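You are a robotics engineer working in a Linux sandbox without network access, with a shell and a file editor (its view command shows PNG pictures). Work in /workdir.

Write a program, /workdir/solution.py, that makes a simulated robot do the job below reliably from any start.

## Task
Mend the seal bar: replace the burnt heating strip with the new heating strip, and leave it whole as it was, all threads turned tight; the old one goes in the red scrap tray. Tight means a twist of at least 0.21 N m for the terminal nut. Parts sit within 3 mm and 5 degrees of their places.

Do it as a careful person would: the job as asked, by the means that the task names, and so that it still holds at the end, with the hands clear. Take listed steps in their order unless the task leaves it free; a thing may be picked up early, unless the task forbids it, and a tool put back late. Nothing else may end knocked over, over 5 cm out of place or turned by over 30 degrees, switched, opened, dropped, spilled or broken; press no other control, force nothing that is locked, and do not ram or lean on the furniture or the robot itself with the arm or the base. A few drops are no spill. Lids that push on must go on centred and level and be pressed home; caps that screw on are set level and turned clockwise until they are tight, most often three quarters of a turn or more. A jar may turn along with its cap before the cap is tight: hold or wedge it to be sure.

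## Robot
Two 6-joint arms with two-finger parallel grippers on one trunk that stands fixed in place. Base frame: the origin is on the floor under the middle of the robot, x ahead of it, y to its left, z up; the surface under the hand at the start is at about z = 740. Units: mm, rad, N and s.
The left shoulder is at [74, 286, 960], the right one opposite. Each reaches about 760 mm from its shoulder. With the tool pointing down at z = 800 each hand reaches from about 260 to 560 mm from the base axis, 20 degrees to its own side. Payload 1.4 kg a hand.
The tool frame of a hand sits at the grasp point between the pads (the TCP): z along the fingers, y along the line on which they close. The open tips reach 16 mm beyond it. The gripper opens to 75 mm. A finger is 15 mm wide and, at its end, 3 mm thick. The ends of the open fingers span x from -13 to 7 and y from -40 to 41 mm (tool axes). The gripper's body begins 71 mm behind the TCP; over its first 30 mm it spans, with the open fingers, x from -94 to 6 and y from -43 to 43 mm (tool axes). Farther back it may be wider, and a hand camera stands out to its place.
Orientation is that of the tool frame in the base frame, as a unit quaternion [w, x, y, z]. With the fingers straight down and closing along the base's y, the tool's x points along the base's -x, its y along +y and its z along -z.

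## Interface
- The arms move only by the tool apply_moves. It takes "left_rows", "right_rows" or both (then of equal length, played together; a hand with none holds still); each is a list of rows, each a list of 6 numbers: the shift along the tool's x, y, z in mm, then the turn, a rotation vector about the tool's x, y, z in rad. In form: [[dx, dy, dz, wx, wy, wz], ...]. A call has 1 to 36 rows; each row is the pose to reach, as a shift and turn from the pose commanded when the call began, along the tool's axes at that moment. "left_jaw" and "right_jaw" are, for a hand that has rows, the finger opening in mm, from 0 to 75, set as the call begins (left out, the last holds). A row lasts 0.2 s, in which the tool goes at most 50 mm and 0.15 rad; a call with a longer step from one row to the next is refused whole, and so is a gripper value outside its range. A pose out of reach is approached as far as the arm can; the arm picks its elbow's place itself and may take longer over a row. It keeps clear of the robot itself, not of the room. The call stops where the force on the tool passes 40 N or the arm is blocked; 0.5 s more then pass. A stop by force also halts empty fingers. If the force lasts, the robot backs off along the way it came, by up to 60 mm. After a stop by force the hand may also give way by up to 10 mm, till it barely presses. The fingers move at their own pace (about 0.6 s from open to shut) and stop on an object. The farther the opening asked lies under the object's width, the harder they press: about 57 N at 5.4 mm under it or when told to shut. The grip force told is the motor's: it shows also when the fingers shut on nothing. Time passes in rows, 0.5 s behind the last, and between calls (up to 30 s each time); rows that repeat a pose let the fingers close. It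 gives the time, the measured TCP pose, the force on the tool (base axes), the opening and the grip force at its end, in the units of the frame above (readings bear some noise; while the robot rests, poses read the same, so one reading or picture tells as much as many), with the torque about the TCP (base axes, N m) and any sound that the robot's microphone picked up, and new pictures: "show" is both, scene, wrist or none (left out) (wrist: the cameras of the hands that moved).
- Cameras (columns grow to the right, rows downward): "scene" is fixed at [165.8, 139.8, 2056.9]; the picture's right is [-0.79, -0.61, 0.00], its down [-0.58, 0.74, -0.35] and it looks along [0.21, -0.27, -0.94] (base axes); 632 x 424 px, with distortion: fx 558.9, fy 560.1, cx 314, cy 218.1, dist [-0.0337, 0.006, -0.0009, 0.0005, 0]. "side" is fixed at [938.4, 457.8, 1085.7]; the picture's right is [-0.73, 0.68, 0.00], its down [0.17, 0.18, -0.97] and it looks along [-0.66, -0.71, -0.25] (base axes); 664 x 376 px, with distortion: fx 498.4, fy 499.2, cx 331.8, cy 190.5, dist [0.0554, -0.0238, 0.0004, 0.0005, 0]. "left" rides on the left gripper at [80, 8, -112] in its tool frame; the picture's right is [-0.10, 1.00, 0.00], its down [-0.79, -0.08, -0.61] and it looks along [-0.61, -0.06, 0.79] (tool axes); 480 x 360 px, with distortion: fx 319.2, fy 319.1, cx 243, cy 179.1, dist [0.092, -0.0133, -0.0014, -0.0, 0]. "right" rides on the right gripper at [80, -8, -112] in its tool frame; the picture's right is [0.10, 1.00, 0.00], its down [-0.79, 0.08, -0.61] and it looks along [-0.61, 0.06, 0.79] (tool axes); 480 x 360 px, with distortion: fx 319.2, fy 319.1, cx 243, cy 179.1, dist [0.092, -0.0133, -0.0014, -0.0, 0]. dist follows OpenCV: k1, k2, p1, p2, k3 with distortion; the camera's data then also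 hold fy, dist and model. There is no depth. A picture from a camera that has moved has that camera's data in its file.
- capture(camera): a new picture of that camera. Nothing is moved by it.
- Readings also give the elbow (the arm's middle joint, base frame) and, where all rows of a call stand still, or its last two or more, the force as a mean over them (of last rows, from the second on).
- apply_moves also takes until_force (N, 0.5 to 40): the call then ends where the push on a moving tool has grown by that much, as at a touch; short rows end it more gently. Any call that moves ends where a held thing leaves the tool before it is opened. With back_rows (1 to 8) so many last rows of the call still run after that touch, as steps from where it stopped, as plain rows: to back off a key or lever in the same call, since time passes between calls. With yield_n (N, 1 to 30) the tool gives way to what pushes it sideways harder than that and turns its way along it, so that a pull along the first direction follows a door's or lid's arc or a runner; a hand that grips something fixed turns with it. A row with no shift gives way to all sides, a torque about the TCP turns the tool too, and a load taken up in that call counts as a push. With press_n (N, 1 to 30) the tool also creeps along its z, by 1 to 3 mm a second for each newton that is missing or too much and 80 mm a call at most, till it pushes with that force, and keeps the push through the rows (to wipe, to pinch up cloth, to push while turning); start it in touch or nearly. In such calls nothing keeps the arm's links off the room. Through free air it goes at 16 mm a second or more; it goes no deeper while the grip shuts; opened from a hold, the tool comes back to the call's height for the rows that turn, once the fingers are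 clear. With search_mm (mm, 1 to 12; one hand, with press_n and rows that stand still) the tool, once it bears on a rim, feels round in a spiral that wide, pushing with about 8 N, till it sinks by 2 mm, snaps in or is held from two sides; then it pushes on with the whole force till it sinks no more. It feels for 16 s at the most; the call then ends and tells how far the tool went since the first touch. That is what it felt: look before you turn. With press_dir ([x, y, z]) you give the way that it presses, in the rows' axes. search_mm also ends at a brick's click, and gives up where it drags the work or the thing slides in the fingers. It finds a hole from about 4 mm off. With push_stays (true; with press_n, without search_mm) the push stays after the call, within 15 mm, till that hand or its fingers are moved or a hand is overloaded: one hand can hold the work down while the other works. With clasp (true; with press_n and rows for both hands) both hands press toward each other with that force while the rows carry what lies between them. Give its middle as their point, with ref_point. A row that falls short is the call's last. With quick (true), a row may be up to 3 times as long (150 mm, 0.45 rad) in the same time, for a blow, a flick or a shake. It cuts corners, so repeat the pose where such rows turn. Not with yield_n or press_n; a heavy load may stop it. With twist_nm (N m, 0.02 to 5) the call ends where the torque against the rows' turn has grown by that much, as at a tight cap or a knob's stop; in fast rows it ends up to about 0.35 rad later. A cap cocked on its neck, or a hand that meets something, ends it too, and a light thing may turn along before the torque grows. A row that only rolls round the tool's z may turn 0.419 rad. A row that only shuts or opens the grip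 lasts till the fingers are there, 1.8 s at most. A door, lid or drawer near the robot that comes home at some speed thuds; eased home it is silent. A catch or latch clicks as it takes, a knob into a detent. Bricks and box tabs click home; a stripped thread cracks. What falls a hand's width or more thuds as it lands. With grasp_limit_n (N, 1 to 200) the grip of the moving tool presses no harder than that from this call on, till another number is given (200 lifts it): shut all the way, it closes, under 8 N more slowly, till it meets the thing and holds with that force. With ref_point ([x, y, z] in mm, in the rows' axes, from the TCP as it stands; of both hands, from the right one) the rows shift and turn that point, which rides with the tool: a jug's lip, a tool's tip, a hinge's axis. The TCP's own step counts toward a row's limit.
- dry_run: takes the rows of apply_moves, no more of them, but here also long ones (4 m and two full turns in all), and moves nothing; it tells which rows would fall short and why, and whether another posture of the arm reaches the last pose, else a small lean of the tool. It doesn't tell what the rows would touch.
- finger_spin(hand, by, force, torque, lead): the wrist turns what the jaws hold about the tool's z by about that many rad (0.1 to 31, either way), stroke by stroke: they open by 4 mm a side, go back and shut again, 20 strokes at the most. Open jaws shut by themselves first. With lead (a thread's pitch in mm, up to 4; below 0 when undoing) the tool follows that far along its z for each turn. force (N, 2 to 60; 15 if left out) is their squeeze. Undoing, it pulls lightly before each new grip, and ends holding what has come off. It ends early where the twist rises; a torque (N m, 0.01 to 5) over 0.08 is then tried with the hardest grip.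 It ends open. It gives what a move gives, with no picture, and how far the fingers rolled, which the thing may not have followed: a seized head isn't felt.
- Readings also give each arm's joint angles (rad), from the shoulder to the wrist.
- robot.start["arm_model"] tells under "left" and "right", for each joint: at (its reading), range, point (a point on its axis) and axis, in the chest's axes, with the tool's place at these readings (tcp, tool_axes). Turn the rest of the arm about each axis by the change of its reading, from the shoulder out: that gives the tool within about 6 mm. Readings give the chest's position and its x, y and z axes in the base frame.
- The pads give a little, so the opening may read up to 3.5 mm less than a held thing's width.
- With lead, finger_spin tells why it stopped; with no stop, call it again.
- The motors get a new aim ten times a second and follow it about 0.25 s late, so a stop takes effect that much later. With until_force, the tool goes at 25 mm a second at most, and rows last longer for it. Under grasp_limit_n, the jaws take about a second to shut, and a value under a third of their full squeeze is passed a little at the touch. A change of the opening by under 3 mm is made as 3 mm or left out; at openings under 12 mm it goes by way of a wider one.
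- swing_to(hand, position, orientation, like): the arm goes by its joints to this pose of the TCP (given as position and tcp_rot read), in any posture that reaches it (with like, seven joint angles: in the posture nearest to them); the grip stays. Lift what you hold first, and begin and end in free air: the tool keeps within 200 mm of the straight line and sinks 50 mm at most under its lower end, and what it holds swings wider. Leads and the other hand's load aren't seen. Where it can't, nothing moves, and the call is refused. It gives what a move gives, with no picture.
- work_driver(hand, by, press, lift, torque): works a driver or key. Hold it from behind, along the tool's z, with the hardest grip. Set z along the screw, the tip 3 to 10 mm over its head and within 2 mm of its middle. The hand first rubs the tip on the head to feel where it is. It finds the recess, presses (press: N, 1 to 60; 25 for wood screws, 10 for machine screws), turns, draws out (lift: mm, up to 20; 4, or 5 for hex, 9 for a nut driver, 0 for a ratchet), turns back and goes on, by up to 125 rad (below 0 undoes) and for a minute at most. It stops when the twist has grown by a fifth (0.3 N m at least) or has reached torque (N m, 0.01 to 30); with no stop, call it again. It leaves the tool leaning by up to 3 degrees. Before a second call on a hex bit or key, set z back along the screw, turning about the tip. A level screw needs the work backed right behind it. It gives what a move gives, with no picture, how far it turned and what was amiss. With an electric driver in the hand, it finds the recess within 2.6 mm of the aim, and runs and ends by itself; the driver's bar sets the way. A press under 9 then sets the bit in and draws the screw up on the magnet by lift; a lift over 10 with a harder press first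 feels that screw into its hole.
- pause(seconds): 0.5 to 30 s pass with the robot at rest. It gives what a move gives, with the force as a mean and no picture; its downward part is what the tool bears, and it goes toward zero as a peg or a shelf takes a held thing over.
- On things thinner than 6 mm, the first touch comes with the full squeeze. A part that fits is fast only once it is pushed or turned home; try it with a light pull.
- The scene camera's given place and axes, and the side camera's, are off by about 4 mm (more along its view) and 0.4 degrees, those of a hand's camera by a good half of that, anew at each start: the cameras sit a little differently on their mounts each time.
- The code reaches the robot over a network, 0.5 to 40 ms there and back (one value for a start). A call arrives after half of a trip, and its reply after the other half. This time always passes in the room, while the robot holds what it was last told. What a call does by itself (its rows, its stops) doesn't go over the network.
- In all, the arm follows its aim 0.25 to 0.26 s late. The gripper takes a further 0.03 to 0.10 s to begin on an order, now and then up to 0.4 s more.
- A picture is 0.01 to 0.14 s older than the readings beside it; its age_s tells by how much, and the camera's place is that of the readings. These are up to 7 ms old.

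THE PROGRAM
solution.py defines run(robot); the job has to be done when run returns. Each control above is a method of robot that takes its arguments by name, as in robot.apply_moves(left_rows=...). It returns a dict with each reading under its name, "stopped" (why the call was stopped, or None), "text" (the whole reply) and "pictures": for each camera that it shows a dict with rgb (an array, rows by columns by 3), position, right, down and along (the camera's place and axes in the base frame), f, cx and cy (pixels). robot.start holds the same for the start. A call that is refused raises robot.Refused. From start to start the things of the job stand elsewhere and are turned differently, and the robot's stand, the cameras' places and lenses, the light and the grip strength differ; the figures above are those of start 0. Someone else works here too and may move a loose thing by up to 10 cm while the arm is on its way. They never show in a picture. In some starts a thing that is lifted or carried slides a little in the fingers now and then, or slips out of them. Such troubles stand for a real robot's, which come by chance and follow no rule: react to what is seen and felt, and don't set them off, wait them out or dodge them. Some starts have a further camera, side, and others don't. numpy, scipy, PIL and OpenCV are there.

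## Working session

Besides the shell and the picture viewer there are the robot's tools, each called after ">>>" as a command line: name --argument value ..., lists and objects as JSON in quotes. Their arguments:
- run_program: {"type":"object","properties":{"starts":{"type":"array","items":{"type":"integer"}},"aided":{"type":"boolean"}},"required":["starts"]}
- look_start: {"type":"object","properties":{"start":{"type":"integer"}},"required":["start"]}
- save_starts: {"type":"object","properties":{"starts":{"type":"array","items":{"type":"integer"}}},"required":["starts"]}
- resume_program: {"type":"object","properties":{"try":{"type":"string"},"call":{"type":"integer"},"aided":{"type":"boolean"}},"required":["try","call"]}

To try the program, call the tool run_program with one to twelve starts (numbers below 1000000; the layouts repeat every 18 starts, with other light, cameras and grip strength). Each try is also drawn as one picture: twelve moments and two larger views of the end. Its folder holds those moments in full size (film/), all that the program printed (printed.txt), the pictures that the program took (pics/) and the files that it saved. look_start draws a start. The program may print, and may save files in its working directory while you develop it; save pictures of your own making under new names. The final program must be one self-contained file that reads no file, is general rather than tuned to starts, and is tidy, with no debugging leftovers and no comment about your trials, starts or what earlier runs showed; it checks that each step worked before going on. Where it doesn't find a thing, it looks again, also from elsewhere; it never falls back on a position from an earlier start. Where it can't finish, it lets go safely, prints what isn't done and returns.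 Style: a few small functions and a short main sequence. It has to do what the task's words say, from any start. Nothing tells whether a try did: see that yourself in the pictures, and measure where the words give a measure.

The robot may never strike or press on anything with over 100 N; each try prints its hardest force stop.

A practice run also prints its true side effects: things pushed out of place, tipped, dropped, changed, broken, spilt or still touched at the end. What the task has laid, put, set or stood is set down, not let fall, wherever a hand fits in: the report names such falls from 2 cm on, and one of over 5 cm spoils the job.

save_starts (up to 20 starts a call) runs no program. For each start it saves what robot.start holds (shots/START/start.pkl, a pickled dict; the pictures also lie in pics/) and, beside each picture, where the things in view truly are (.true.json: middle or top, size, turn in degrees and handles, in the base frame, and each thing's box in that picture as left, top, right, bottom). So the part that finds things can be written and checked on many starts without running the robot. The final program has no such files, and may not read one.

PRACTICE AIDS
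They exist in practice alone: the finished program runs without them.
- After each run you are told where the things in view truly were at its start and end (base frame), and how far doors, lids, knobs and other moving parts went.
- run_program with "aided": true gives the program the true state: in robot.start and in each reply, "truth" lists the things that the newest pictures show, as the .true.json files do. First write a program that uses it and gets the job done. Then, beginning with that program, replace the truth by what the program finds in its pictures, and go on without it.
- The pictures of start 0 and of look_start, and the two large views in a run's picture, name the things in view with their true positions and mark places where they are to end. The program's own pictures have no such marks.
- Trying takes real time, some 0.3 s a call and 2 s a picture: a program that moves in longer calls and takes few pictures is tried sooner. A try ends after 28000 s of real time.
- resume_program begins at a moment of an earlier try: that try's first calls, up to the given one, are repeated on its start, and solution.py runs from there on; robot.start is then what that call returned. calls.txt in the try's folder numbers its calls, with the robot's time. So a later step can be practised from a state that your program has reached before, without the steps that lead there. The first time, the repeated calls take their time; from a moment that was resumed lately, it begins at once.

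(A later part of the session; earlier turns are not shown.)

```bash
cd /workdir && cat dev/main.py
```

```text
"""Replaces the burnt heating strip of a seal bar.

Every part is known as a small solid model. The scene camera finds the parts roughly. The hand cameras then lay the
models' outlines on their pictures, which tells where a part is, how it sits in the fingers and how far the arm's own
readings are off. Poses are 4 x 4 matrices; lengths are in mm and angles in rad.
"""
from contextlib import suppress
from itertools import chain, product

import cv2
import numpy as np
from scipy.linalg import block_diag
from scipy.ndimage import distance_transform_edt, label
from scipy.spatial import ConvexHull
from scipy.spatial.transform import Rotation

TABLE = 740.0       # height of the bench
BEAM = (180, 915)   # the beam that bears the arms, with some room round it, ends at this x and z
STUD = 158.0        # the two studs stand this far from the middle of the bar
STUD_TOP = 65.0     # heights over the bench
CARRY = 90.0
CELL = 3.0          # grain of the map of the bench
MAP = np.mgrid[60:820:CELL, -640:500:CELL].transpose(1, 2, 0)
LEANS = np.radians([0, 12, 22, 30, 38, 45])
NUT_TURNS = 6.0     # turns between a tight nut and a free one, at 1 mm a turn
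SEEN = 0.45         # share of an outline that has to be found
TIGHT = 0.42        # twist (N m) to be read at a tight nut; it includes the friction of the wrist


class Mishap(Exception):
    """A step did not work out."""


# ---------------------------------------------------------------- poses

def pose(p=(0, 0, 0), turn=(0, 0, 0)):
    T = np.eye(4)
    T[:3, :3] = turn if np.shape(turn) == (3, 3) else Rotation.from_rotvec(turn).as_matrix()
    T[:3, 3] = p
    return T


def flat(x=0.0, y=0.0, z=0.0, yaw=0.0):
    c, s = np.cos(yaw), np.sin(yaw)
    return np.array([[c, -s, 0, x], [s, c, 0, y], [0, 0, 1, z], [0, 0, 0, 1.0]])


def pinch(p, heading=0.0, lean=0.0):
    """The tool pose with the fingertips at p, pointing down and leaning so that they point towards the heading."""
    return flat(*p, heading) @ pose(turn=(0, np.pi - lean, 0)) @ flat(1.2 - 6.1 * lean, 0, -14.7)


def inv(T):
    return pose(-T[:3, :3].T @ T[:3, 3], T[:3, :3].T)


def gap(A, B):
    """The shift and turn that lead from pose B to pose A."""
    return np.r_[A[:3, 3] - B[:3, 3], Rotation.from_matrix(A[:3, :3] @ B[:3, :3].T).as_rotvec()]


def nudge(T, v):
    return pose(T[:3, 3] + v[:3], Rotation.from_rotvec(v[3:]).as_matrix() @ T[:3, :3])


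def up(T, height):
    return flat(z=height) @ T


def carry(T, points):
    return np.asarray(points, float) @ T[:3, :3].T + T[:3, 3]


def unit(v):
    return v / (np.linalg.norm(v, axis=-1, keepdims=True) + 1e-12)


def levered(v):
    """Maps a small motion about one point to the same motion about the point v away."""
    return np.block([[np.eye(3), np.cross(np.eye(3), v).T], [np.zeros((3, 3)), np.eye(3)]])


def cell_of(p):
    return tuple(np.clip(np.rint((p[:2] - MAP[0, 0]) / CELL), 0, np.array(MAP.shape[:2]) - 1).astype(int))


def leeway(*sigma):
    """The covariance of a pose, from three deviations in mm and three in degrees."""
    return np.diag(np.square(np.multiply(sigma, [1, 1, 1, *[np.pi / 180] * 3]))) + 1e-12 * np.eye(6)


def loose(mm, degrees):
    return leeway(mm, mm, 0.1, 0, 0, degrees)


# ---------------------------------------------------------------- models

GREEN, STEEL, BRASS, BLACK = (105, 135, 115), (150, 150, 150), (140, 105, 25), (35, 36, 38)
TAN, MICA, BURNT, BROWN, RED = (145, 105, 62), (170, 155, 120), (70, 50, 42), (62, 36, 28), (130, 35, 35)


def tone(colour):
    return np.log(np.add(colour, 20.0))


class Solid:
    """A convex body of one colour, with points along its edges (place, step to the next one, normals of both faces)."""

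    def __init__(self, corners, colour, spacing=3.0):
        hull = ConvexHull(corners)
        self.corners, self.tone = hull.points[hull.vertices], tone(colour)
        self.planes = np.unique(hull.equations.round(6), axis=0)
        rows = []
        for (i, k), j in np.ndenumerate(hull.neighbors):
            n1, n2 = hull.equations[[i, j], :3]
            if spacing and i < j and n1 @ n2 < 0.9999:
                a, b = hull.points[np.delete(hull.simplices[i], k)]
                count = int(np.linalg.norm(b - a) / spacing) + 1
                rows += [[a + (b - a) * (s + 0.5) / count, (b - a) / count, n1, n2] for s in range(count)]
        self.edges = np.reshape(rows, (-1, 4, 3))


def box(x, y, z, colour, spacing=3.0):
    return Solid([(a, b, c) for a in x for b in y for c in z], colour, spacing)


def disc(x, radius, z, colour):
    turns = np.linspace(0, 2 * np.pi, 32 if radius > 6 else 16, endpoint=False)
    return Solid([(x + radius * np.cos(a), radius * np.sin(a), c) for a in turns for c in z], colour, 2.0)


def finger(side):
    """Only the tip has edges to be looked for; the rest just hides things."""
    cuts = [(14.7, -7, 0, 2.7), (-8, -26.4, 0.3, 6.7), (-45, -64, 0.3, 21), (-70, -94, -2, 30)]
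    rings = [[(x, side * y, z) for x in (4.6, back) for y in (inner, outer)] for z, back, inner, outer in cuts]
    return [Solid(rings[k] + rings[k + 1], BLACK, 0 if k else 1.5) for k in range(3)]


ENDS = (1, -1)
FINGERS = {side: finger(side) for side in ENDS}
PALM = [box((-94, 6), (-70, 70), (-100, -60), BLACK, 0)]
JIG = [box((-189.7, 189.7), (-33.5, 33.5), (0, 4), STEEL, 5)] + [
    box(np.multiply(a, x), np.multiply(b, y), (4, 18.7), STEEL)
    for a in ENDS for b in ENDS for x, y in (((161.5, 179), (19.5, 25.1)), ((179, 184.2), (2.5, 25.1)))]
BAR = [box((-175, 175), (-15.8, 15.8), (4, 26), STEEL, 4), box((-148, 148), (-6, 6), (26, 36), BROWN, 4)] + [
    disc(a * STUD, *rest) for a in ENDS
    for rest in ((10, (26, 35), BROWN), (10, (35, 36), BRASS), (2.95, (36, STUD_TOP - 0.5), STEEL))]
EYELETS = [disc(a * STUD, 11, (0.5, 3.6), BRASS) for a in ENDS]
NEW_STRIP, OLD_STRIP = ([box((-148.5, 148.5), (-7, 7), (0, 4), colour, 4)] + EYELETS for colour in (MICA, BURNT))
COVER = [box((-144, 144), (-11, 11), (0, 16), TAN, 4)]
CLAMP = [box((-13, 13), (-13, 13), (0, 14), BLACK, 2), box((13, 26), (-13, 13), (3.5, 14), BLACK, 2)]
NUT = [disc(0, 14.04, (5, 16), BRASS), disc(0, 7, (0, 5), BRASS), disc(0, 3.4, (15.95, 16.02), (45, 35, 15))]
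REST = [box((-102, 102), (-13, 13), (0, 3), STEEL, 5)] + [box((a * 102, a * 118), (-50, 50), (0, 14), STEEL) for a in ENDS]
TRAY = [box((-186, 186), (-39, 39), (0, 4), RED, 0)] + [
    box(np.multiply(a, x), np.multiply(a, y), (0, 25), RED, 6)
    for a in ENDS for x, y in (((-184, 184), (38, 41.5)), ((186, 189.5), (-36, 36)))]


class Part:
    """A thing and its place. `turns` are the yaws at which it looks the same, `grips` the points and headings at which
    the fingertips may hold it and `seat` its place on the bar."""

    def __init__(self, name, solids, place=None, turns=2, width=0.0, grips=(), seat=None):
        self.name, self.solids, self.place, self.width, self.grips, self.seat = name, solids, place, width, grips, seat
        self.turns = [flat(yaw=2 * np.pi * k / turns) for k in range(turns)]

    def moved(self, motion):
        return Part(self.name, self.solids, motion @ self.place)


# ---------------------------------------------------------------- seeing

class View:
    """A picture and the place of its camera."""

    def __init__(self, pic, place=None):
        self.pic, self.rgb, self.f, self.slopes = pic, pic["rgb"].astype(np.float32), pic["f"], {}
        axes = Rotation.from_matrix(np.column_stack([pic["right"], pic["down"], pic["along"]])).as_matrix()
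        self.place = pose(pic["position"], axes) if place is None else place

    def pixels(self, xy):
        k1, k2, p1, p2, k3 = self.pic.get("dist", np.zeros(5))
        x, y = xy[..., 0], xy[..., 1]
        r2 = np.minimum(x * x + y * y, 1.5)
        k = 1 + r2 * (k1 + r2 * (k2 + r2 * k3))
        u = x * k + 2 * p1 * x * y + p2 * (r2 + 2 * x * x)
        v = y * k + 2 * p2 * x * y + p1 * (r2 + 2 * y * y)
        return np.stack([self.f * u + self.pic["cx"], self.pic.get("fy", self.f) * v + self.pic["cy"]], -1)

    def shows(self, xy):
        px = self.pixels(xy)
        return ((px > 3) & (px < np.array(self.rgb.shape[1::-1]) - 4)).all(-1)

    def sample(self, image, xy):
        return cv2.remap(image, self.pixels(xy).astype(np.float32), None, cv2.INTER_LINEAR)

    def slope(self, blur):
        """The colour gradients along columns and rows, relative to the brightness round about."""
        if blur not in self.slopes:
            smooth = cv2.GaussianBlur(self.rgb, (0, 0), blur)
            level = cv2.GaussianBlur(self.rgb, (0, 0), 3 + 1.5 * blur) + 0.18 * self.rgb.mean()
            gain = 2.5 * np.hypot(blur, 1.0) / 8
            self.slopes[blur] = [cv2.Sobel(smooth, cv2.CV_32F, *d) * gain / level for d in ((1, 0), (0, 1))]
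        return self.slopes[blur]

    def from_above(self, z):
        """The picture laid out on the map at the level z, in tones relative to the bench's green; nan where unseen."""
        c = carry(inv(self.place), np.insert(MAP, 2, z, axis=2))
        xy = c[..., :2] / np.maximum(c[..., 2:], 1)
        rgb, shown = self.sample(cv2.GaussianBlur(self.rgb, (0, 0), 0.7), xy), self.shows(xy)
        greenness = 3 * rgb[..., 1] - 2 * rgb[..., 0] - rgb[..., 2]
        bench = np.median(rgb[shown & (greenness >= np.percentile(greenness[shown], 80))], axis=0)
        return np.where(shown[..., None], tone(rgb * np.divide(GREEN, bench)) - tone(GREEN), np.nan)


def cast(camera, parts, xy):
    """The depth, tone and normal of what the rays through xy meet first."""
    rays = np.c_[xy, np.ones(len(xy))]
    depth, tones, normal = np.full(len(xy), 1e5), np.tile(tone(GREEN), (len(xy), 1)), np.zeros((len(xy), 3))
    for part in parts:
        T = inv(camera) @ part.place
        for solid in part.solids:
            c, hit = carry(T, solid.corners), np.arange(len(xy))
            if c[:, 2].min() > 1:
                span = c[:, :2] / c[:, 2:]
                hit = np.flatnonzero(((xy >= span.min(0)) & (xy <= span.max(0))).all(1))
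            n = solid.planes[:, :3] @ T[:3, :3].T
            rate = rays[hit] @ n.T + 1e-12
            t = (n @ T[:3, 3] - solid.planes[:, 3]) / rate
            entries = np.where(rate < 0, t, -np.inf)
            enter = entries.max(1)
            good = (enter < np.where(rate > 0, t, np.inf).min(1)) & (enter > 0) & (enter < depth[hit])
            hit = hit[good]
            depth[hit], tones[hit], normal[hit] = enter[good], solid.tone, n[entries.argmax(1)[good]]
    return depth, tones, normal


class Outline:
    """The points on the edges of the movers that a view should show, with the change of colour expected at each."""

    def __init__(self, view, movers, others):
        rows = []
        for part in movers:
            T = inv(view.place) @ part.place
            rows.append(np.concatenate([solid.edges for solid in part.solids]) @ T[:3, :3].T)
            rows[-1][:, 0] += T[:3, 3]
        P, along, n1, n2 = np.concatenate(rows).transpose(1, 0, 2)
        front1, front2 = (P * n1).sum(1) < 0, (P * n2).sum(1) < 0
        keep = np.where((n1 * n2).sum(1) < 0.85, front1 | front2, front1 != front2) & (P[:, 2] > 30)
        keep[keep] = view.shows(P[keep, :2] / P[keep, 2:])
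        P, along = P[keep], along[keep]
        xy = P[:, :2] / P[:, 2:]
        step = (along[:, :2] - xy * along[:, 2:]) / P[:, 2:] * view.f
        across = unit(step[:, ::-1] * [1, -1])
        rays = np.concatenate([xy + across * s / view.f for s in (0, -1.5, 1.5)])
        depth, tones, normal = (np.split(a, 3) for a in cast(view.place, movers + others, rays))
        change = tones[2] - tones[1]
        crease = np.abs(change).max(1) < 0.01
        keep = (depth[0] > P[:, 2] - 0.3) & (~crease | ((normal[1] * normal[2]).sum(1) < 0.7))
        seek = unit(np.where(crease[:, None], 1.0, change - 0.8 * change.mean(1, keepdims=True)))
        contrast = np.where(crease, 0.35, 0.6 * (seek * change).sum(1))
        weight = np.minimum(np.linalg.norm(step, axis=1) / 5, 1) * np.where(crease, 0.4, np.minimum(contrast / 0.25, 1))
        self.view, self.P, self.xy, self.across, self.crease = view, P[keep], xy[keep], across[keep], crease[keep]
        self.seek, self.weight = (seek / np.maximum(contrast, 0.05)[:, None])[keep], weight[keep]

    def match(self, xy, blur, pick=slice(None)):
        """How much of the expected change the picture has at xy (guesses by points by 2)."""
        slopes = (self.view.sample(image, xy) for image in self.view.slope(blur))
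        r = sum(np.einsum("hnc,nc->hn", s, (self.seek * self.across[:, [k]])[pick].astype(np.float32)) for k, s in enumerate(slopes))
        return np.where(self.crease[pick], np.abs(r), r)

    def motion(self, frame):
        """How the points move in the picture with shifts along and turns about the axes of the frame."""
        F = inv(self.view.place) @ frame
        axes, lever = F[:3, :3].T, self.P - F[:3, 3]
        d = np.stack([np.broadcast_to(a, lever.shape) for a in axes] + [np.cross(a, lever) for a in axes])
        return (d[..., :2] - self.xy * d[..., 2:]) / self.P[:, 2:]

    def measure(self, reach):
        """For each point, the pixels to the nearest fitting edge of the picture and how clear that edge is."""
        s = np.arange(-reach, reach + 0.1, 0.5)
        r = self.match(self.xy + s[:, None, None] * self.across / self.view.f, 0.7)
        peak = (r[1:-1] >= r[:-2]) & (r[1:-1] > r[2:])
        worth = np.where(peak, np.tanh(r[1:-1]), 0) * np.exp(-1.1 * (s[1:-1, None] / reach) ** 2)
        k, i = worth.argmax(0) + 1, np.arange(len(self.xy))
        a, b, c = r[k - 1, i], r[k, i], r[k + 1, i]
        offset = s[k] + 0.25 * np.clip((a - c) / np.minimum(a - 2 * b + c, -1e-6), -1, 1)
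        return offset, np.where(worth.max(0) > 0, np.clip(1.5 * np.tanh(b) - 0.3, 0, 1), 0)

    def guess(self, frame, root, tries):
        """The best of many random motions, refined on ever sharper pictures."""
        rng = np.random.default_rng(0)
        pick = rng.permutation(len(self.P))[:250]
        J, weight = np.tensordot(root.T, self.motion(frame)[:, pick], 1), self.weight[pick]
        pull = (J * self.across[pick]).sum(2) * self.view.f
        guesses = np.r_[np.zeros((1, 6)), rng.normal(size=(tries, 6)) * 1.2]
        for blur, scatter in ((3, 5), (3, 3), (3, 2), (1.5, 1.5), (1.5, 1), (1.5, 0.7), (0.7, 0.5), (0.7, 0.5)):
            r = np.tanh(np.maximum(self.match(self.xy[pick] + np.tensordot(guesses, J, 1), blur, pick), -0.2))
            score = r @ weight / weight.sum() - (0.003 + 0.6 / self.weight.sum()) * (guesses ** 2).sum(1)
            best = guesses[np.argsort(-score)[:30]]
            spread = np.linalg.cholesky(np.linalg.inv(pull @ pull.T / len(pick) * 4 / scatter ** 2 + np.eye(6) * 5 / scatter))
            guesses = np.r_[best, np.repeat(best, 15, 0) + rng.normal(size=(450, 6)) @ spread.T]
        return root @ best[0]


def fit(view, movers, others, frame, doubt, tries=600):
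    """Lays the outline of the movers on the picture, within the doubt about their pose along the axes of the frame.
< truncated lines 309-633 >
... cv2.getStructuringElement(cv2.MORPH_ELLIPSE, (2 * int(30 / CELL) + 1,) * 2))

    # ------------------------------------------------------------ looking

    def overviews(self):
        """Pictures of the whole bench: by the scene camera with the idle arms tucked away, and with them elsewhere."""
        for aside in (0.0, -0.7):
            for arm in self.arms:
                if not arm.load and (aside or not arm.tucked):
                    arm.tuck(aside if arm.side == "left" else -aside)
            yield View(self.robot.capture(camera="scene")["pictures"]["scene"])
        for arm in self.arms:
            if not arm.load:
                arm.tuck()

    def find(self, movers, near=None, view=None):
        """Finds parts anywhere on the bench, or within reach of a place, and gives the picture that showed them."""
        allowed = MAP[..., 0] > 0 if near is None else np.linalg.norm(MAP - near[:2, 3], axis=2) < 140
        for view in chain([view] if view else [], self.overviews()):
            worth, motion = search(view, movers, self.but(*movers), allowed)
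            if worth > 0.55:
                for part in movers:
                    part.place = motion @ part.place
                self.parts = self.but(*movers) + movers
                return view
        raise Mishap(f"the {movers[0].name} is not to be seen")

    def survey(self):
        for part in self.mounted:
            part.place = up(part.seat, TABLE)
        self.jig.place, self.tray.place, self.rest.place, self.new.place = (flat(z=TABLE + z) for z in (0, 0, 0, 14))
        view = self.find([self.jig, *self.mounted])
        view = self.find([self.tray], view=view)
        view = self.find([self.new], view=view)
        view = self.find([self.rest], self.new.place, view)
        tones = cv2.medianBlur(np.float32(np.nan_to_num(view.from_above(TABLE), nan=-9)), 3)
        green = (np.abs(tones - tones.mean(2, keepdims=True)).max(2) < 0.07) & (np.abs(tones.mean(2) + 0.1) < 0.5)
        self.strange = cv2.morphologyEx(np.uint8(~green & (self.heights() == TABLE)), cv2.MORPH_OPEN, np.ones((3, 3)))

    def look(self, arm, *targets):
        """Takes a picture by the hand, and by it corrects the arm, the bar, the targets and the load."""
        view = arm.picture()
        firm = [self.bar] + [nut for nut in self.nuts if nut in self.mounted and nut not in targets]
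        arm.sight(view, [self.jig, *firm], self.but(self.jig, *firm), loose(0, 0), 600 if arm.errors.errors else 4000)
        if not arm.errors.errors:
            raise Mishap(f"the {arm.side} hand does not see the jig")
        motion = arm.sight(view, firm, self.but(*firm), loose(0.5, 0.15), 0)
        for part in self.mounted if motion is not None else []:
            part.place = motion @ part.place
        for part in targets:
            motion = arm.sight(view, [part], self.but(part), self.doubt(part))
            if motion is None:
                raise Mishap(f"the {part.name} is not seen at its place")
            part.place = motion @ part.place
        if arm.load:
            arm.sight_load(view, self.but(arm.load))

    def doubt(self, part):
        if part in self.mounted and part in self.nuts:
            return leeway(0.5, 0.5, 2, 0, 0, 0)
        return loose(1.5 if part in self.mounted else 3, 8 if part in self.clamps else 0 if part in self.nuts else 0.7)

    def use(self, arm, p):
        """Clears the way for an arm to work at p. The first time, it learns its errors by looking at the jig."""
        for other in self.arms:
            if other is not arm and not other.tucked:
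                other.tuck()
        arm.rise()
        if arm.tucked:
            arm.goto(arm.folded(np.clip(arm.bearing(p) * arm.axes[0, 2], 0, 1) * arm.axes[0, 2]), pace=45, jaw=45)
        arm.tucked = False
        if not arm.errors.errors:
            ends = [carry(self.bar.place, (x, 0, 30)) for x in (-130, 130)]
            for lean in LEANS[1:4]:
                end = min(ends, key=lambda e: abs(np.linalg.norm(e[:2] - arm.points[0, :2]) - 430))
                arm.goto(pinch(end, arm.bearing(end), lean) @ flat(z=-130))
                with suppress(Mishap):
                    return self.look(arm)

    # ------------------------------------------------------------ taking and putting

    def plan(self, part, support, places):
        """The arm, the grip and the one of the places on the support with which the part is moved most easily."""
        heights, best = self.heights(), (np.inf,)
        ways = sorted(((np.linalg.norm((support.place @ p - part.place)[:2, 3]) / 1000, p) for p in places), key=lambda w: w[0])
        for lean, arm, (point, heading) in product(LEANS, self.arms, part.grips):
            grip = pinch(point, heading, lean)
            cost, turn = min(((arm.strain(part.place @ t @ grip, heights), t) for t in part.turns), key=lambda c: c[0])
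            cost += lean ** 2 + 0.1 * arm.tucked
            for way, place in ways:
                if cost + way >= best[0]:
                    break
                total = cost + way + arm.strain(support.place @ place @ grip, heights)
                best = min(best, (total, arm, grip, turn, place), key=lambda b: b[0])
        if best[0] == np.inf:
            raise Mishap(f"neither arm can move the {part.name}")
        return best[1:]

    def approach(self, arm, part, grip):
        """Brings the open fingers round the part, looking on the way."""
        self.use(arm, part.place[:3, 3])
        high = up(part.place @ grip @ flat(z=-40), 20)
        arm.goto(up(high, max(0, TABLE + CARRY + 15 - high[2, 3])), jaw=part.width + 16)
        self.look(arm, part)
        arm.goto(up(part.place @ grip, 18), pace=20)
        self.look(arm, part)
        arm.goto(part.place @ grip, pace=6)

    def take(self, arm, part, grip):
        self.approach(arm, part, grip)
        arm.move(jaw=0)
        if not -4 < arm.opening - part.width < 2:
            raise Mishap(f"the fingers missed the {part.name}")
        offset = gap(inv(arm.where()) @ part.place @ grip, np.eye(4)) * [1, 0, 1, 0, 1, 0]
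        arm.load, arm.hold = part, nudge(np.eye(4), offset) @ inv(grip)
        self.mounted = [other for other in self.mounted if other is not part]
        arm.rise(pace=7)
        self.look(arm)

    def let_go(self, arm, place):
        """Opens the fingers with the load at the place, and looks whether it stays there."""
        part = arm.load
        arm.move(arm.where())
        arm.load, part.place = None, place
        arm.move(up(arm.where(), 25), pace=10, jaw=part.width + 16)
        self.look(arm, part)

    def put(self, arm, support, place):
        """Sets the load down at a place on the support."""
        def over(height):
            return up(support.place @ place, height) @ inv(arm.hold)
        arm.goto(over(TABLE + CARRY - (support.place @ place)[2, 3]))
        if support is self.tray:
            self.find([self.tray], self.tray.place)
        arm.goto(over(30), pace=20)
        self.look(arm, *[support] * (support is self.rest))
        arm.move(over(10), over(-4), pace=5)
        self.let_go(arm, support.place @ place)

    def thread(self, arm, seat):
        """Lowers the load over a stud, or the cover over the strip, down to its seat. The end next to the fingers goes
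        first, as the camera shows that one."""
        part = arm.load
        end = {self.new: -STUD, self.cover: -144}.get(part, 0)
        rim = (40 if part is self.cover else STUD_TOP) - seat[2, 3]
        floor = NUT_TURNS if part in self.nuts else 0

        def at(height, x=0.0, y=0.0, tilt=0.045, sway=0.0):
            slant = pose((end + x, y, height), (0, -tilt * (end != 0), sway)) @ flat(-end)
            return self.bar.place @ seat @ slant @ inv(arm.hold)

        def height():
            return carry(inv(self.bar.place @ seat) @ part.place, (end, 0, 0))[2]

        arm.goto(at(TABLE + CARRY + 5 - (self.bar.place @ seat)[2, 3]))
        self.look(arm)
        if part is self.cover:
            arm.goto(at(rim + 18), pace=15)
            self.look(arm)
        arm.move(at(rim + 8), at(rim - 8), pace=4)
        for radius in (2.0, 4.0, None):
            self.look(arm)
            if height() < rim - 3:
                break
            if radius is None:
                raise Mishap(f"the {part.name} does not go on")
            turns = np.linspace(0, 4 * np.pi, 21)
            arm.move(*[at(rim - 8, *radius * np.sin(a / 4) * np.array([np.cos(a), np.sin(a)])) for a in turns])
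        if end:
            steps = np.linspace(0, 1, 25)
            arm.move(*[at((rim - 8) * (1 - k) - 2 * k, tilt=0.045 - 0.06 * k, sway=0.02 * np.sin(np.pi * k ** 2) * np.sin(24 * k)) for k in steps])
        else:
            arm.move(at(floor - 3), pace=5)
        if height() > floor + 3.5:
            raise Mishap(f"the {part.name} does not go down")
        self.mounted.append(part)
        self.let_go(arm, up(self.bar.place @ seat, floor))

    def transfer(self, part, support, places):
        """Moves a part to one of the places on the support, and starts over if something goes wrong."""
        arm, grip, turn, place = self.plan(part, support, places)
        part.place = part.place @ turn
        self.take(arm, part, grip)
        if support is self.bar:
            self.thread(arm, place)
        else:
            self.put(arm, support, place)

    def park(self, part):
        """Lays a small part on a free patch of the bench."""
        free = distance_transform_edt(self.heights() == TABLE)[::10, ::10] * CELL > 14
        spots = [flat(*p, TABLE, yaw) for p in MAP[::10, ::10][free] for yaw in np.arange(8) * np.pi / 4]
        self.transfer(part, self.jig, [inv(self.jig.place) @ spot for spot in spots])

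    def park_cover(self):
        """Lays the cover on the strip rest, on the side that the new strip leaves free."""
        side = -np.sign((inv(self.rest.place) @ self.new.place)[1, 3])
        self.transfer(self.cover, self.rest, [flat(0, 25 * side, 14) @ turn for turn in self.cover.turns])

    def scrap(self):
        self.transfer(self.old, self.tray, [flat(z=5) @ turn for turn in self.old.turns])

    def refit(self, part):
        self.transfer(part, self.bar, [part.seat @ turn for turn in part.turns])

    # ------------------------------------------------------------ the nuts

    def face(self, nut, way):
        """Brings the hand that can turn the nut farthest round it. Gives the arm and the grips of one stroke, which
        runs anticlockwise for the way 1 and clockwise for -1."""
        heights, options = self.heights(), []
        nut.place = pose(nut.place[:3, 3])
        for arm, lean in product(self.arms, LEANS):
            grips = [pinch(nut.grips[0][0], arm.bearing(nut.place[:3, 3]) + way * h, lean) for h in np.linspace(-1.2, 1.2, 19)]
            strains = np.array([arm.strain(nut.place @ grip, heights) for grip in grips])
            runs = label(strains < 2.2)[0]
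            for run in range(1, runs.max() + 1):
                steps = np.flatnonzero(runs == run)
                options.append((len(steps) / 8 - strains[steps].mean() - lean ** 2, arm, grips[steps[0]:steps[-1] + 1]))
        _, arm, grips = max(options, key=lambda o: o[0], default=(0, None, []))
        if len(grips) < 4:
            raise Mishap("neither arm can turn the nut")
        self.use(arm, nut.place[:3, 3])
        for grip in grips[-1], grips[len(grips) // 2]:
            arm.goto(up(nut.place @ grip, 38), jaw=nut.width + 16)
            self.look(arm, nut)
        self.approach(arm, nut, grips[0])
        return arm, grips

    def stroke(self, arm, nut, grips, push=0.0, **options):
        """Shuts the fingers on the nut and turns it through the grips. Gives by how many turns."""
        before = arm.where()
        arm.move(*[up(nut.place @ grip, -push) for grip in grips[1:]], jaw=0, **options)
        if not -4 < arm.opening - nut.width < 2:
            raise Mishap("the fingers missed the nut")
        turns = gap(arm.where(), before)[5] / (2 * np.pi)
        nut.place = up(nut.place, turns)
        nut.place[2, 3] = np.clip(nut.place[2, 3], TABLE + nut.seat[2, 3], TABLE + nut.seat[2, 3] + NUT_TURNS)
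        return abs(turns)

    def swing_back(self, arm, nut, grips):
        """Opens the fingers and takes them back to the first grip, high enough to miss the clamp."""
        lifts = np.minimum(5, np.minimum(2.5 * np.arange(len(grips)), 1.5 * np.arange(len(grips))[::-1]))
        arm.move(*[up(nut.place @ grip, lift) for grip, lift in zip(grips[::-1], lifts)], jaw=nut.width + 12)

    def nut_height(self, arm, nut):
        """Lets go of the nut and sees how far it stands over its seat."""
        arm.move(up(arm.where(), 22), pace=10, jaw=nut.width + 16)
        self.look(arm, self.clamps[self.nuts.index(nut)], nut)
        return nut.place[2, 3] - TABLE - nut.seat[2, 3]

    def unscrew(self, nut):
        arm, grips = self.face(nut, 1)
        turns = self.stroke(arm, nut, grips, -0.3)
        while turns < NUT_TURNS + 0.5:
            self.swing_back(arm, nut, grips)
            turns += self.stroke(arm, nut, grips, -0.3)
        if self.nut_height(arm, nut) < NUT_TURNS - 2:
            raise Mishap("the nut has not come up")

    def tighten(self, nut):
        arm, grips = self.face(nut, -1)
        turns = 0.0
        while turns < NUT_TURNS + 3:
            turns += self.stroke(arm, nut, grips, 2.0 if turns < 1.5 else 0.5, twist=0.2)
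            T = arm.where()
            while arm.twist < TIGHT and gap(T, nut.place @ grips[-1])[5] > 0.04:
                T = pose(nut.place[:3, 3]) @ flat(yaw=-0.06) @ pose(-nut.place[:3, 3]) @ T
                arm.move(T)
            if arm.twist >= TIGHT:
                break
            self.swing_back(arm, nut, grips)
        tight = arm.twist >= TIGHT
        arm.move(arm.where())
        if self.nut_height(arm, nut) > 2 or not tight:
            raise Mishap("the nut has not come tight")

    def withdraw(self):
        for arm in self.arms:
            if not arm.tucked:
                arm.tuck()


def steps_of(bench):
    return [
        ("find the parts", bench.survey),
        *[step for nut in bench.nuts for step in (("unscrew a nut", bench.unscrew, nut), ("lay it aside", bench.park, nut))],
        *[("take off a clamp", bench.park, clamp) for clamp in bench.clamps],
        ("take off the cover", bench.park_cover),
        ("scrap the burnt strip", bench.scrap),
        ("fit the new strip", bench.refit, bench.new),
        ("put the cover back", bench.refit, bench.cover),
        *[("put a clamp back", bench.refit, clamp) for clamp in bench.clamps],
        *[step for nut in bench.nuts for step in (("put a nut back", bench.refit, nut), ("tighten it", bench.tighten, nut))],
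    ]


def run(robot):
    bench = Bench(robot)
    for name, step, *parts in steps_of(bench):
        step(*parts)
    bench.withdraw()
```

```bash
cd /workdir && cat dev/dbg.py && ls runs && ls dev
```

```text
"dev wrapper: logging, overlays, checkpoints"
import sys,time,pickle,traceback
sys.path.insert(0,'/workdir/dev')
import main
from main import *
np.set_printoptions(suppress=True,precision=1,linewidth=220)
deg=np.radians
def overlay(view, movers, others=(), k=2, gain=0.7):
    o = Outline(view, list(movers), list(others))
    im = cv2.resize((255 * (view.rgb[..., ::-1] / 255) ** gain).astype(np.uint8), None, fx=k, fy=k, interpolation=cv2.INTER_CUBIC)
    if len(o.P):
        off, found = o.measure(2.5)
        for p, d, f in zip(view.pixels(o.xy), off, found):
            cv2.circle(im, tuple(np.round(((p + .5) * k - .5) * 8).astype(int)), 8, (255, 0, 0) if f > .4 and abs(d) < 1 else (0, 0, 255), -1, cv2.LINE_AA, 3)
    return im
def six(v): return '(%.1f %.1f %.1f|%.1f %.1f %.1f)'%(*v[:3],*np.degrees(v[3:]))
def yaw_of(T): return np.degrees(np.arctan2(T[1,0],T[0,0]))
class Logged:
    def __init__(s, robot):
        s.robot, s.start, s.Refused, s.log, s.n = robot, robot.start, robot.Refused, [dict(call='start', r=robot.start,n=0)], 0
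    def __getattr__(s, name):
        if name.startswith('__'): raise AttributeError(name)
        def f(**kw):
            r = getattr(s.robot, name)(**kw); s.n += 1
            s.log.append(dict(call=name, kw=kw, r=r, n=s.n))
            odd=[k for k in r if ' ' in k and not k.startswith(('left_','right_','chest','stops so far')) and 'joints allow' not in k]
            if r.get('stopped') or odd: say('  !!',s.n,r.get('stopped'),[(k,r[k]) for k in odd if k!=r.get('stopped')][:4])
            return r
        return f
    def __reduce__(s): return (type(None), ())
    def truths(s,*names):
        r=[l['r'] for l in s.log if 'truth' in l['r'] and l['r'].get('pictures')]
        return [(t['name'][:9],t.get('centre'),t.get('yaw'),t.get('tilt')) for t in r[-1]['truth'] if 'centre' in t and any(n in t['name'] for n in names)] if r else ''
OUT=None;R=None;last={}
def say(*a):
    print(*a,file=OUT,flush=True)
def patch(cls,name):
    def deco(f):
        old=getattr(cls,name)
        setattr(cls,name,lambda *a,**k:f(old,*a,**k))
    return deco
@patch(main,'fit')
def _(old,view,movers,*a,**k):
    r=old(view,movers,*a,**k);last.setdefault('fits',[]).append((movers[0].name,r[1]));return r
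@patch(main,'search')
def _(old,view,movers,*a):
    r=old(view,movers,*a);P=r[1]@movers[0].place;say('  search',movers[0].name,'%.2f'%r[0],P[:3,3],'%.1f'%yaw_of(P));return r
@patch(Arm,'sight')
def _(old,A,view,movers,others,doubt,*a):
    T=A.where();m=old(A,view,movers,others,doubt,*a);sh=last['fits'][-1][1];P=movers[0].place
    if sh: last['line']+=' | %s %.2f'%(movers[0].name[:9],sh)+('' if m is None else ' arm'+six(gap(A.where(),T)) if movers[0].name=='jig' else ' %.1f %.1f %.1f %.1f°'%(*gap(m@P,P)[:3],np.degrees(gap(m@P,P)[5])))
    return m
@patch(Arm,'sight_load')
def _(old,A,view,others):
    F=flat(z=12);H=A.hold
    try: old(A,view,others)
    finally: last['line']+=' | load %.2f %.2f '%tuple(f[1] for f in last['fits'][-2:])+six(gap(inv(F)@A.hold@inv(H)@F,np.eye(4)))
@patch(Arm,'picture')
def _(old,A):
    m=A.mount;last['view']=v=old(A)
    if not A.errors.errors: say('  fingers %.2f'%last['fits'][-1][1],six(gap(A.mount,m)))
    return v
@patch(Bench,'look')
def _(old,B,A,*t):
    last['line']=''
    try: return old(B,A,*t)
    finally:
        if A.load and A.load.seat is not None:
            P=inv(B.bar.place)@A.load.place;e={'new strip':-158,'cover':-144}.get(A.load.name,0)
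            if abs(P[1,3])<10: last['line']+=' at %s'%carry(P,(e,0,0))+(' far %s'%carry(P,(-e,0,0)) if e else '')
        say('  look',R.n,last['line']);cv2.imwrite(f'ov_{R.n:03d}.jpg',overlay(last['view'],B.parts,A.hand()))
@patch(Arm,'move')
def _(old,A,*g,**k):
    try: return old(A,*g,**k)
    finally:
        r=R.log[-1]['r']
        if VERBOSE and (k.get('pace',35)<8 or len(g)>2 or not g or VERBOSE>1) and A.side+'_opening' in r:
            say('    move',R.n,A.side[0],six(gap(A.where(),g[-1])) if g else '','F',np.array(r[A.side+'_ft_force']),'M %.2f jaw %.1f'%(A.twist,A.opening))
@patch(Bench,'plan')
def _(old,B,part,support,places):
    t=time.time();A,grip,turn,place=r=old(B,part,support,places);P=support.place@place
    say('  plan %.1fs'%(time.time()-t),A.side,'lean %.0f'%np.degrees(np.arccos(-grip[2,2])),'grip',grip[:3,3],'to',P[:3,3],'%.0f'%yaw_of(P));return r
@patch(Bench,'face')
def _(old,B,nut,way):
    A,g=r=old(B,nut,way);say('  face',A.side,'lean %.0f'%np.degrees(np.arccos(-g[0][2,2])),len(g));return r
VERBOSE=1
def go(robot,resume=None,until=None,extra=None):
    global OUT,R
    OUT=open('dbg.txt','w');R=robot=Logged(robot);first=0
    try:
        if resume:
            R.n=resume[1];first,B=pickle.load(open('/workdir/runs/%s/ck_%d.pkl'%resume,'rb'));B.robot=R;fresh=Bench.__new__(Bench)
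            for A in B.arms: A.robot=R
        else: B=Bench(R)
        steps=steps_of(B)
        for k in range(first,until or len(steps)):
            name,step,*parts=steps[k];say('STEP',k,name,'n=%d t=%.0f'%(R.n,R.log[-1]['r'].get('t',0)))
            step(*parts)
            say('  truth',R.truths('heating','cover','end clamp','terminal'))
            pickle.dump((k+1,B),open(f'ck_{R.n}.pkl','wb'))
        if extra: extra(B)
        else: B.withdraw()
        say('DONE')
    except Exception as e:
        say(traceback.format_exc());print('FAILED',repr(e))
    finally:
        pickle.dump(R.log,open('log.pkl','wb'))
002_start4
003_start4
004_start4
005_start4
005_start7
006_start4
007_start4
008_start4
009_start1
009_start15
009_start6
010_start1
010_start15
010_start6
011_start4
012_start4
013_start4
014_start18
014_start19
014_start21
014_start23
014_start24
014_start28
014_start30
014_start33
__pycache__
core.py
dbg.py
geo.json
geo.py
grid.py
job.py
kin.py
lib.py
main.py
mont.py
old
summ.py
t1.py
t10.py
t11.py
t12.py
t13.py
t14.py
t15.py
t16.py
t17.py
t18.py
t2.py
t3.py
t4.py
t5.py
t6.py
t7.py
t8.py
t9.py
vis.py
zoom.py
```

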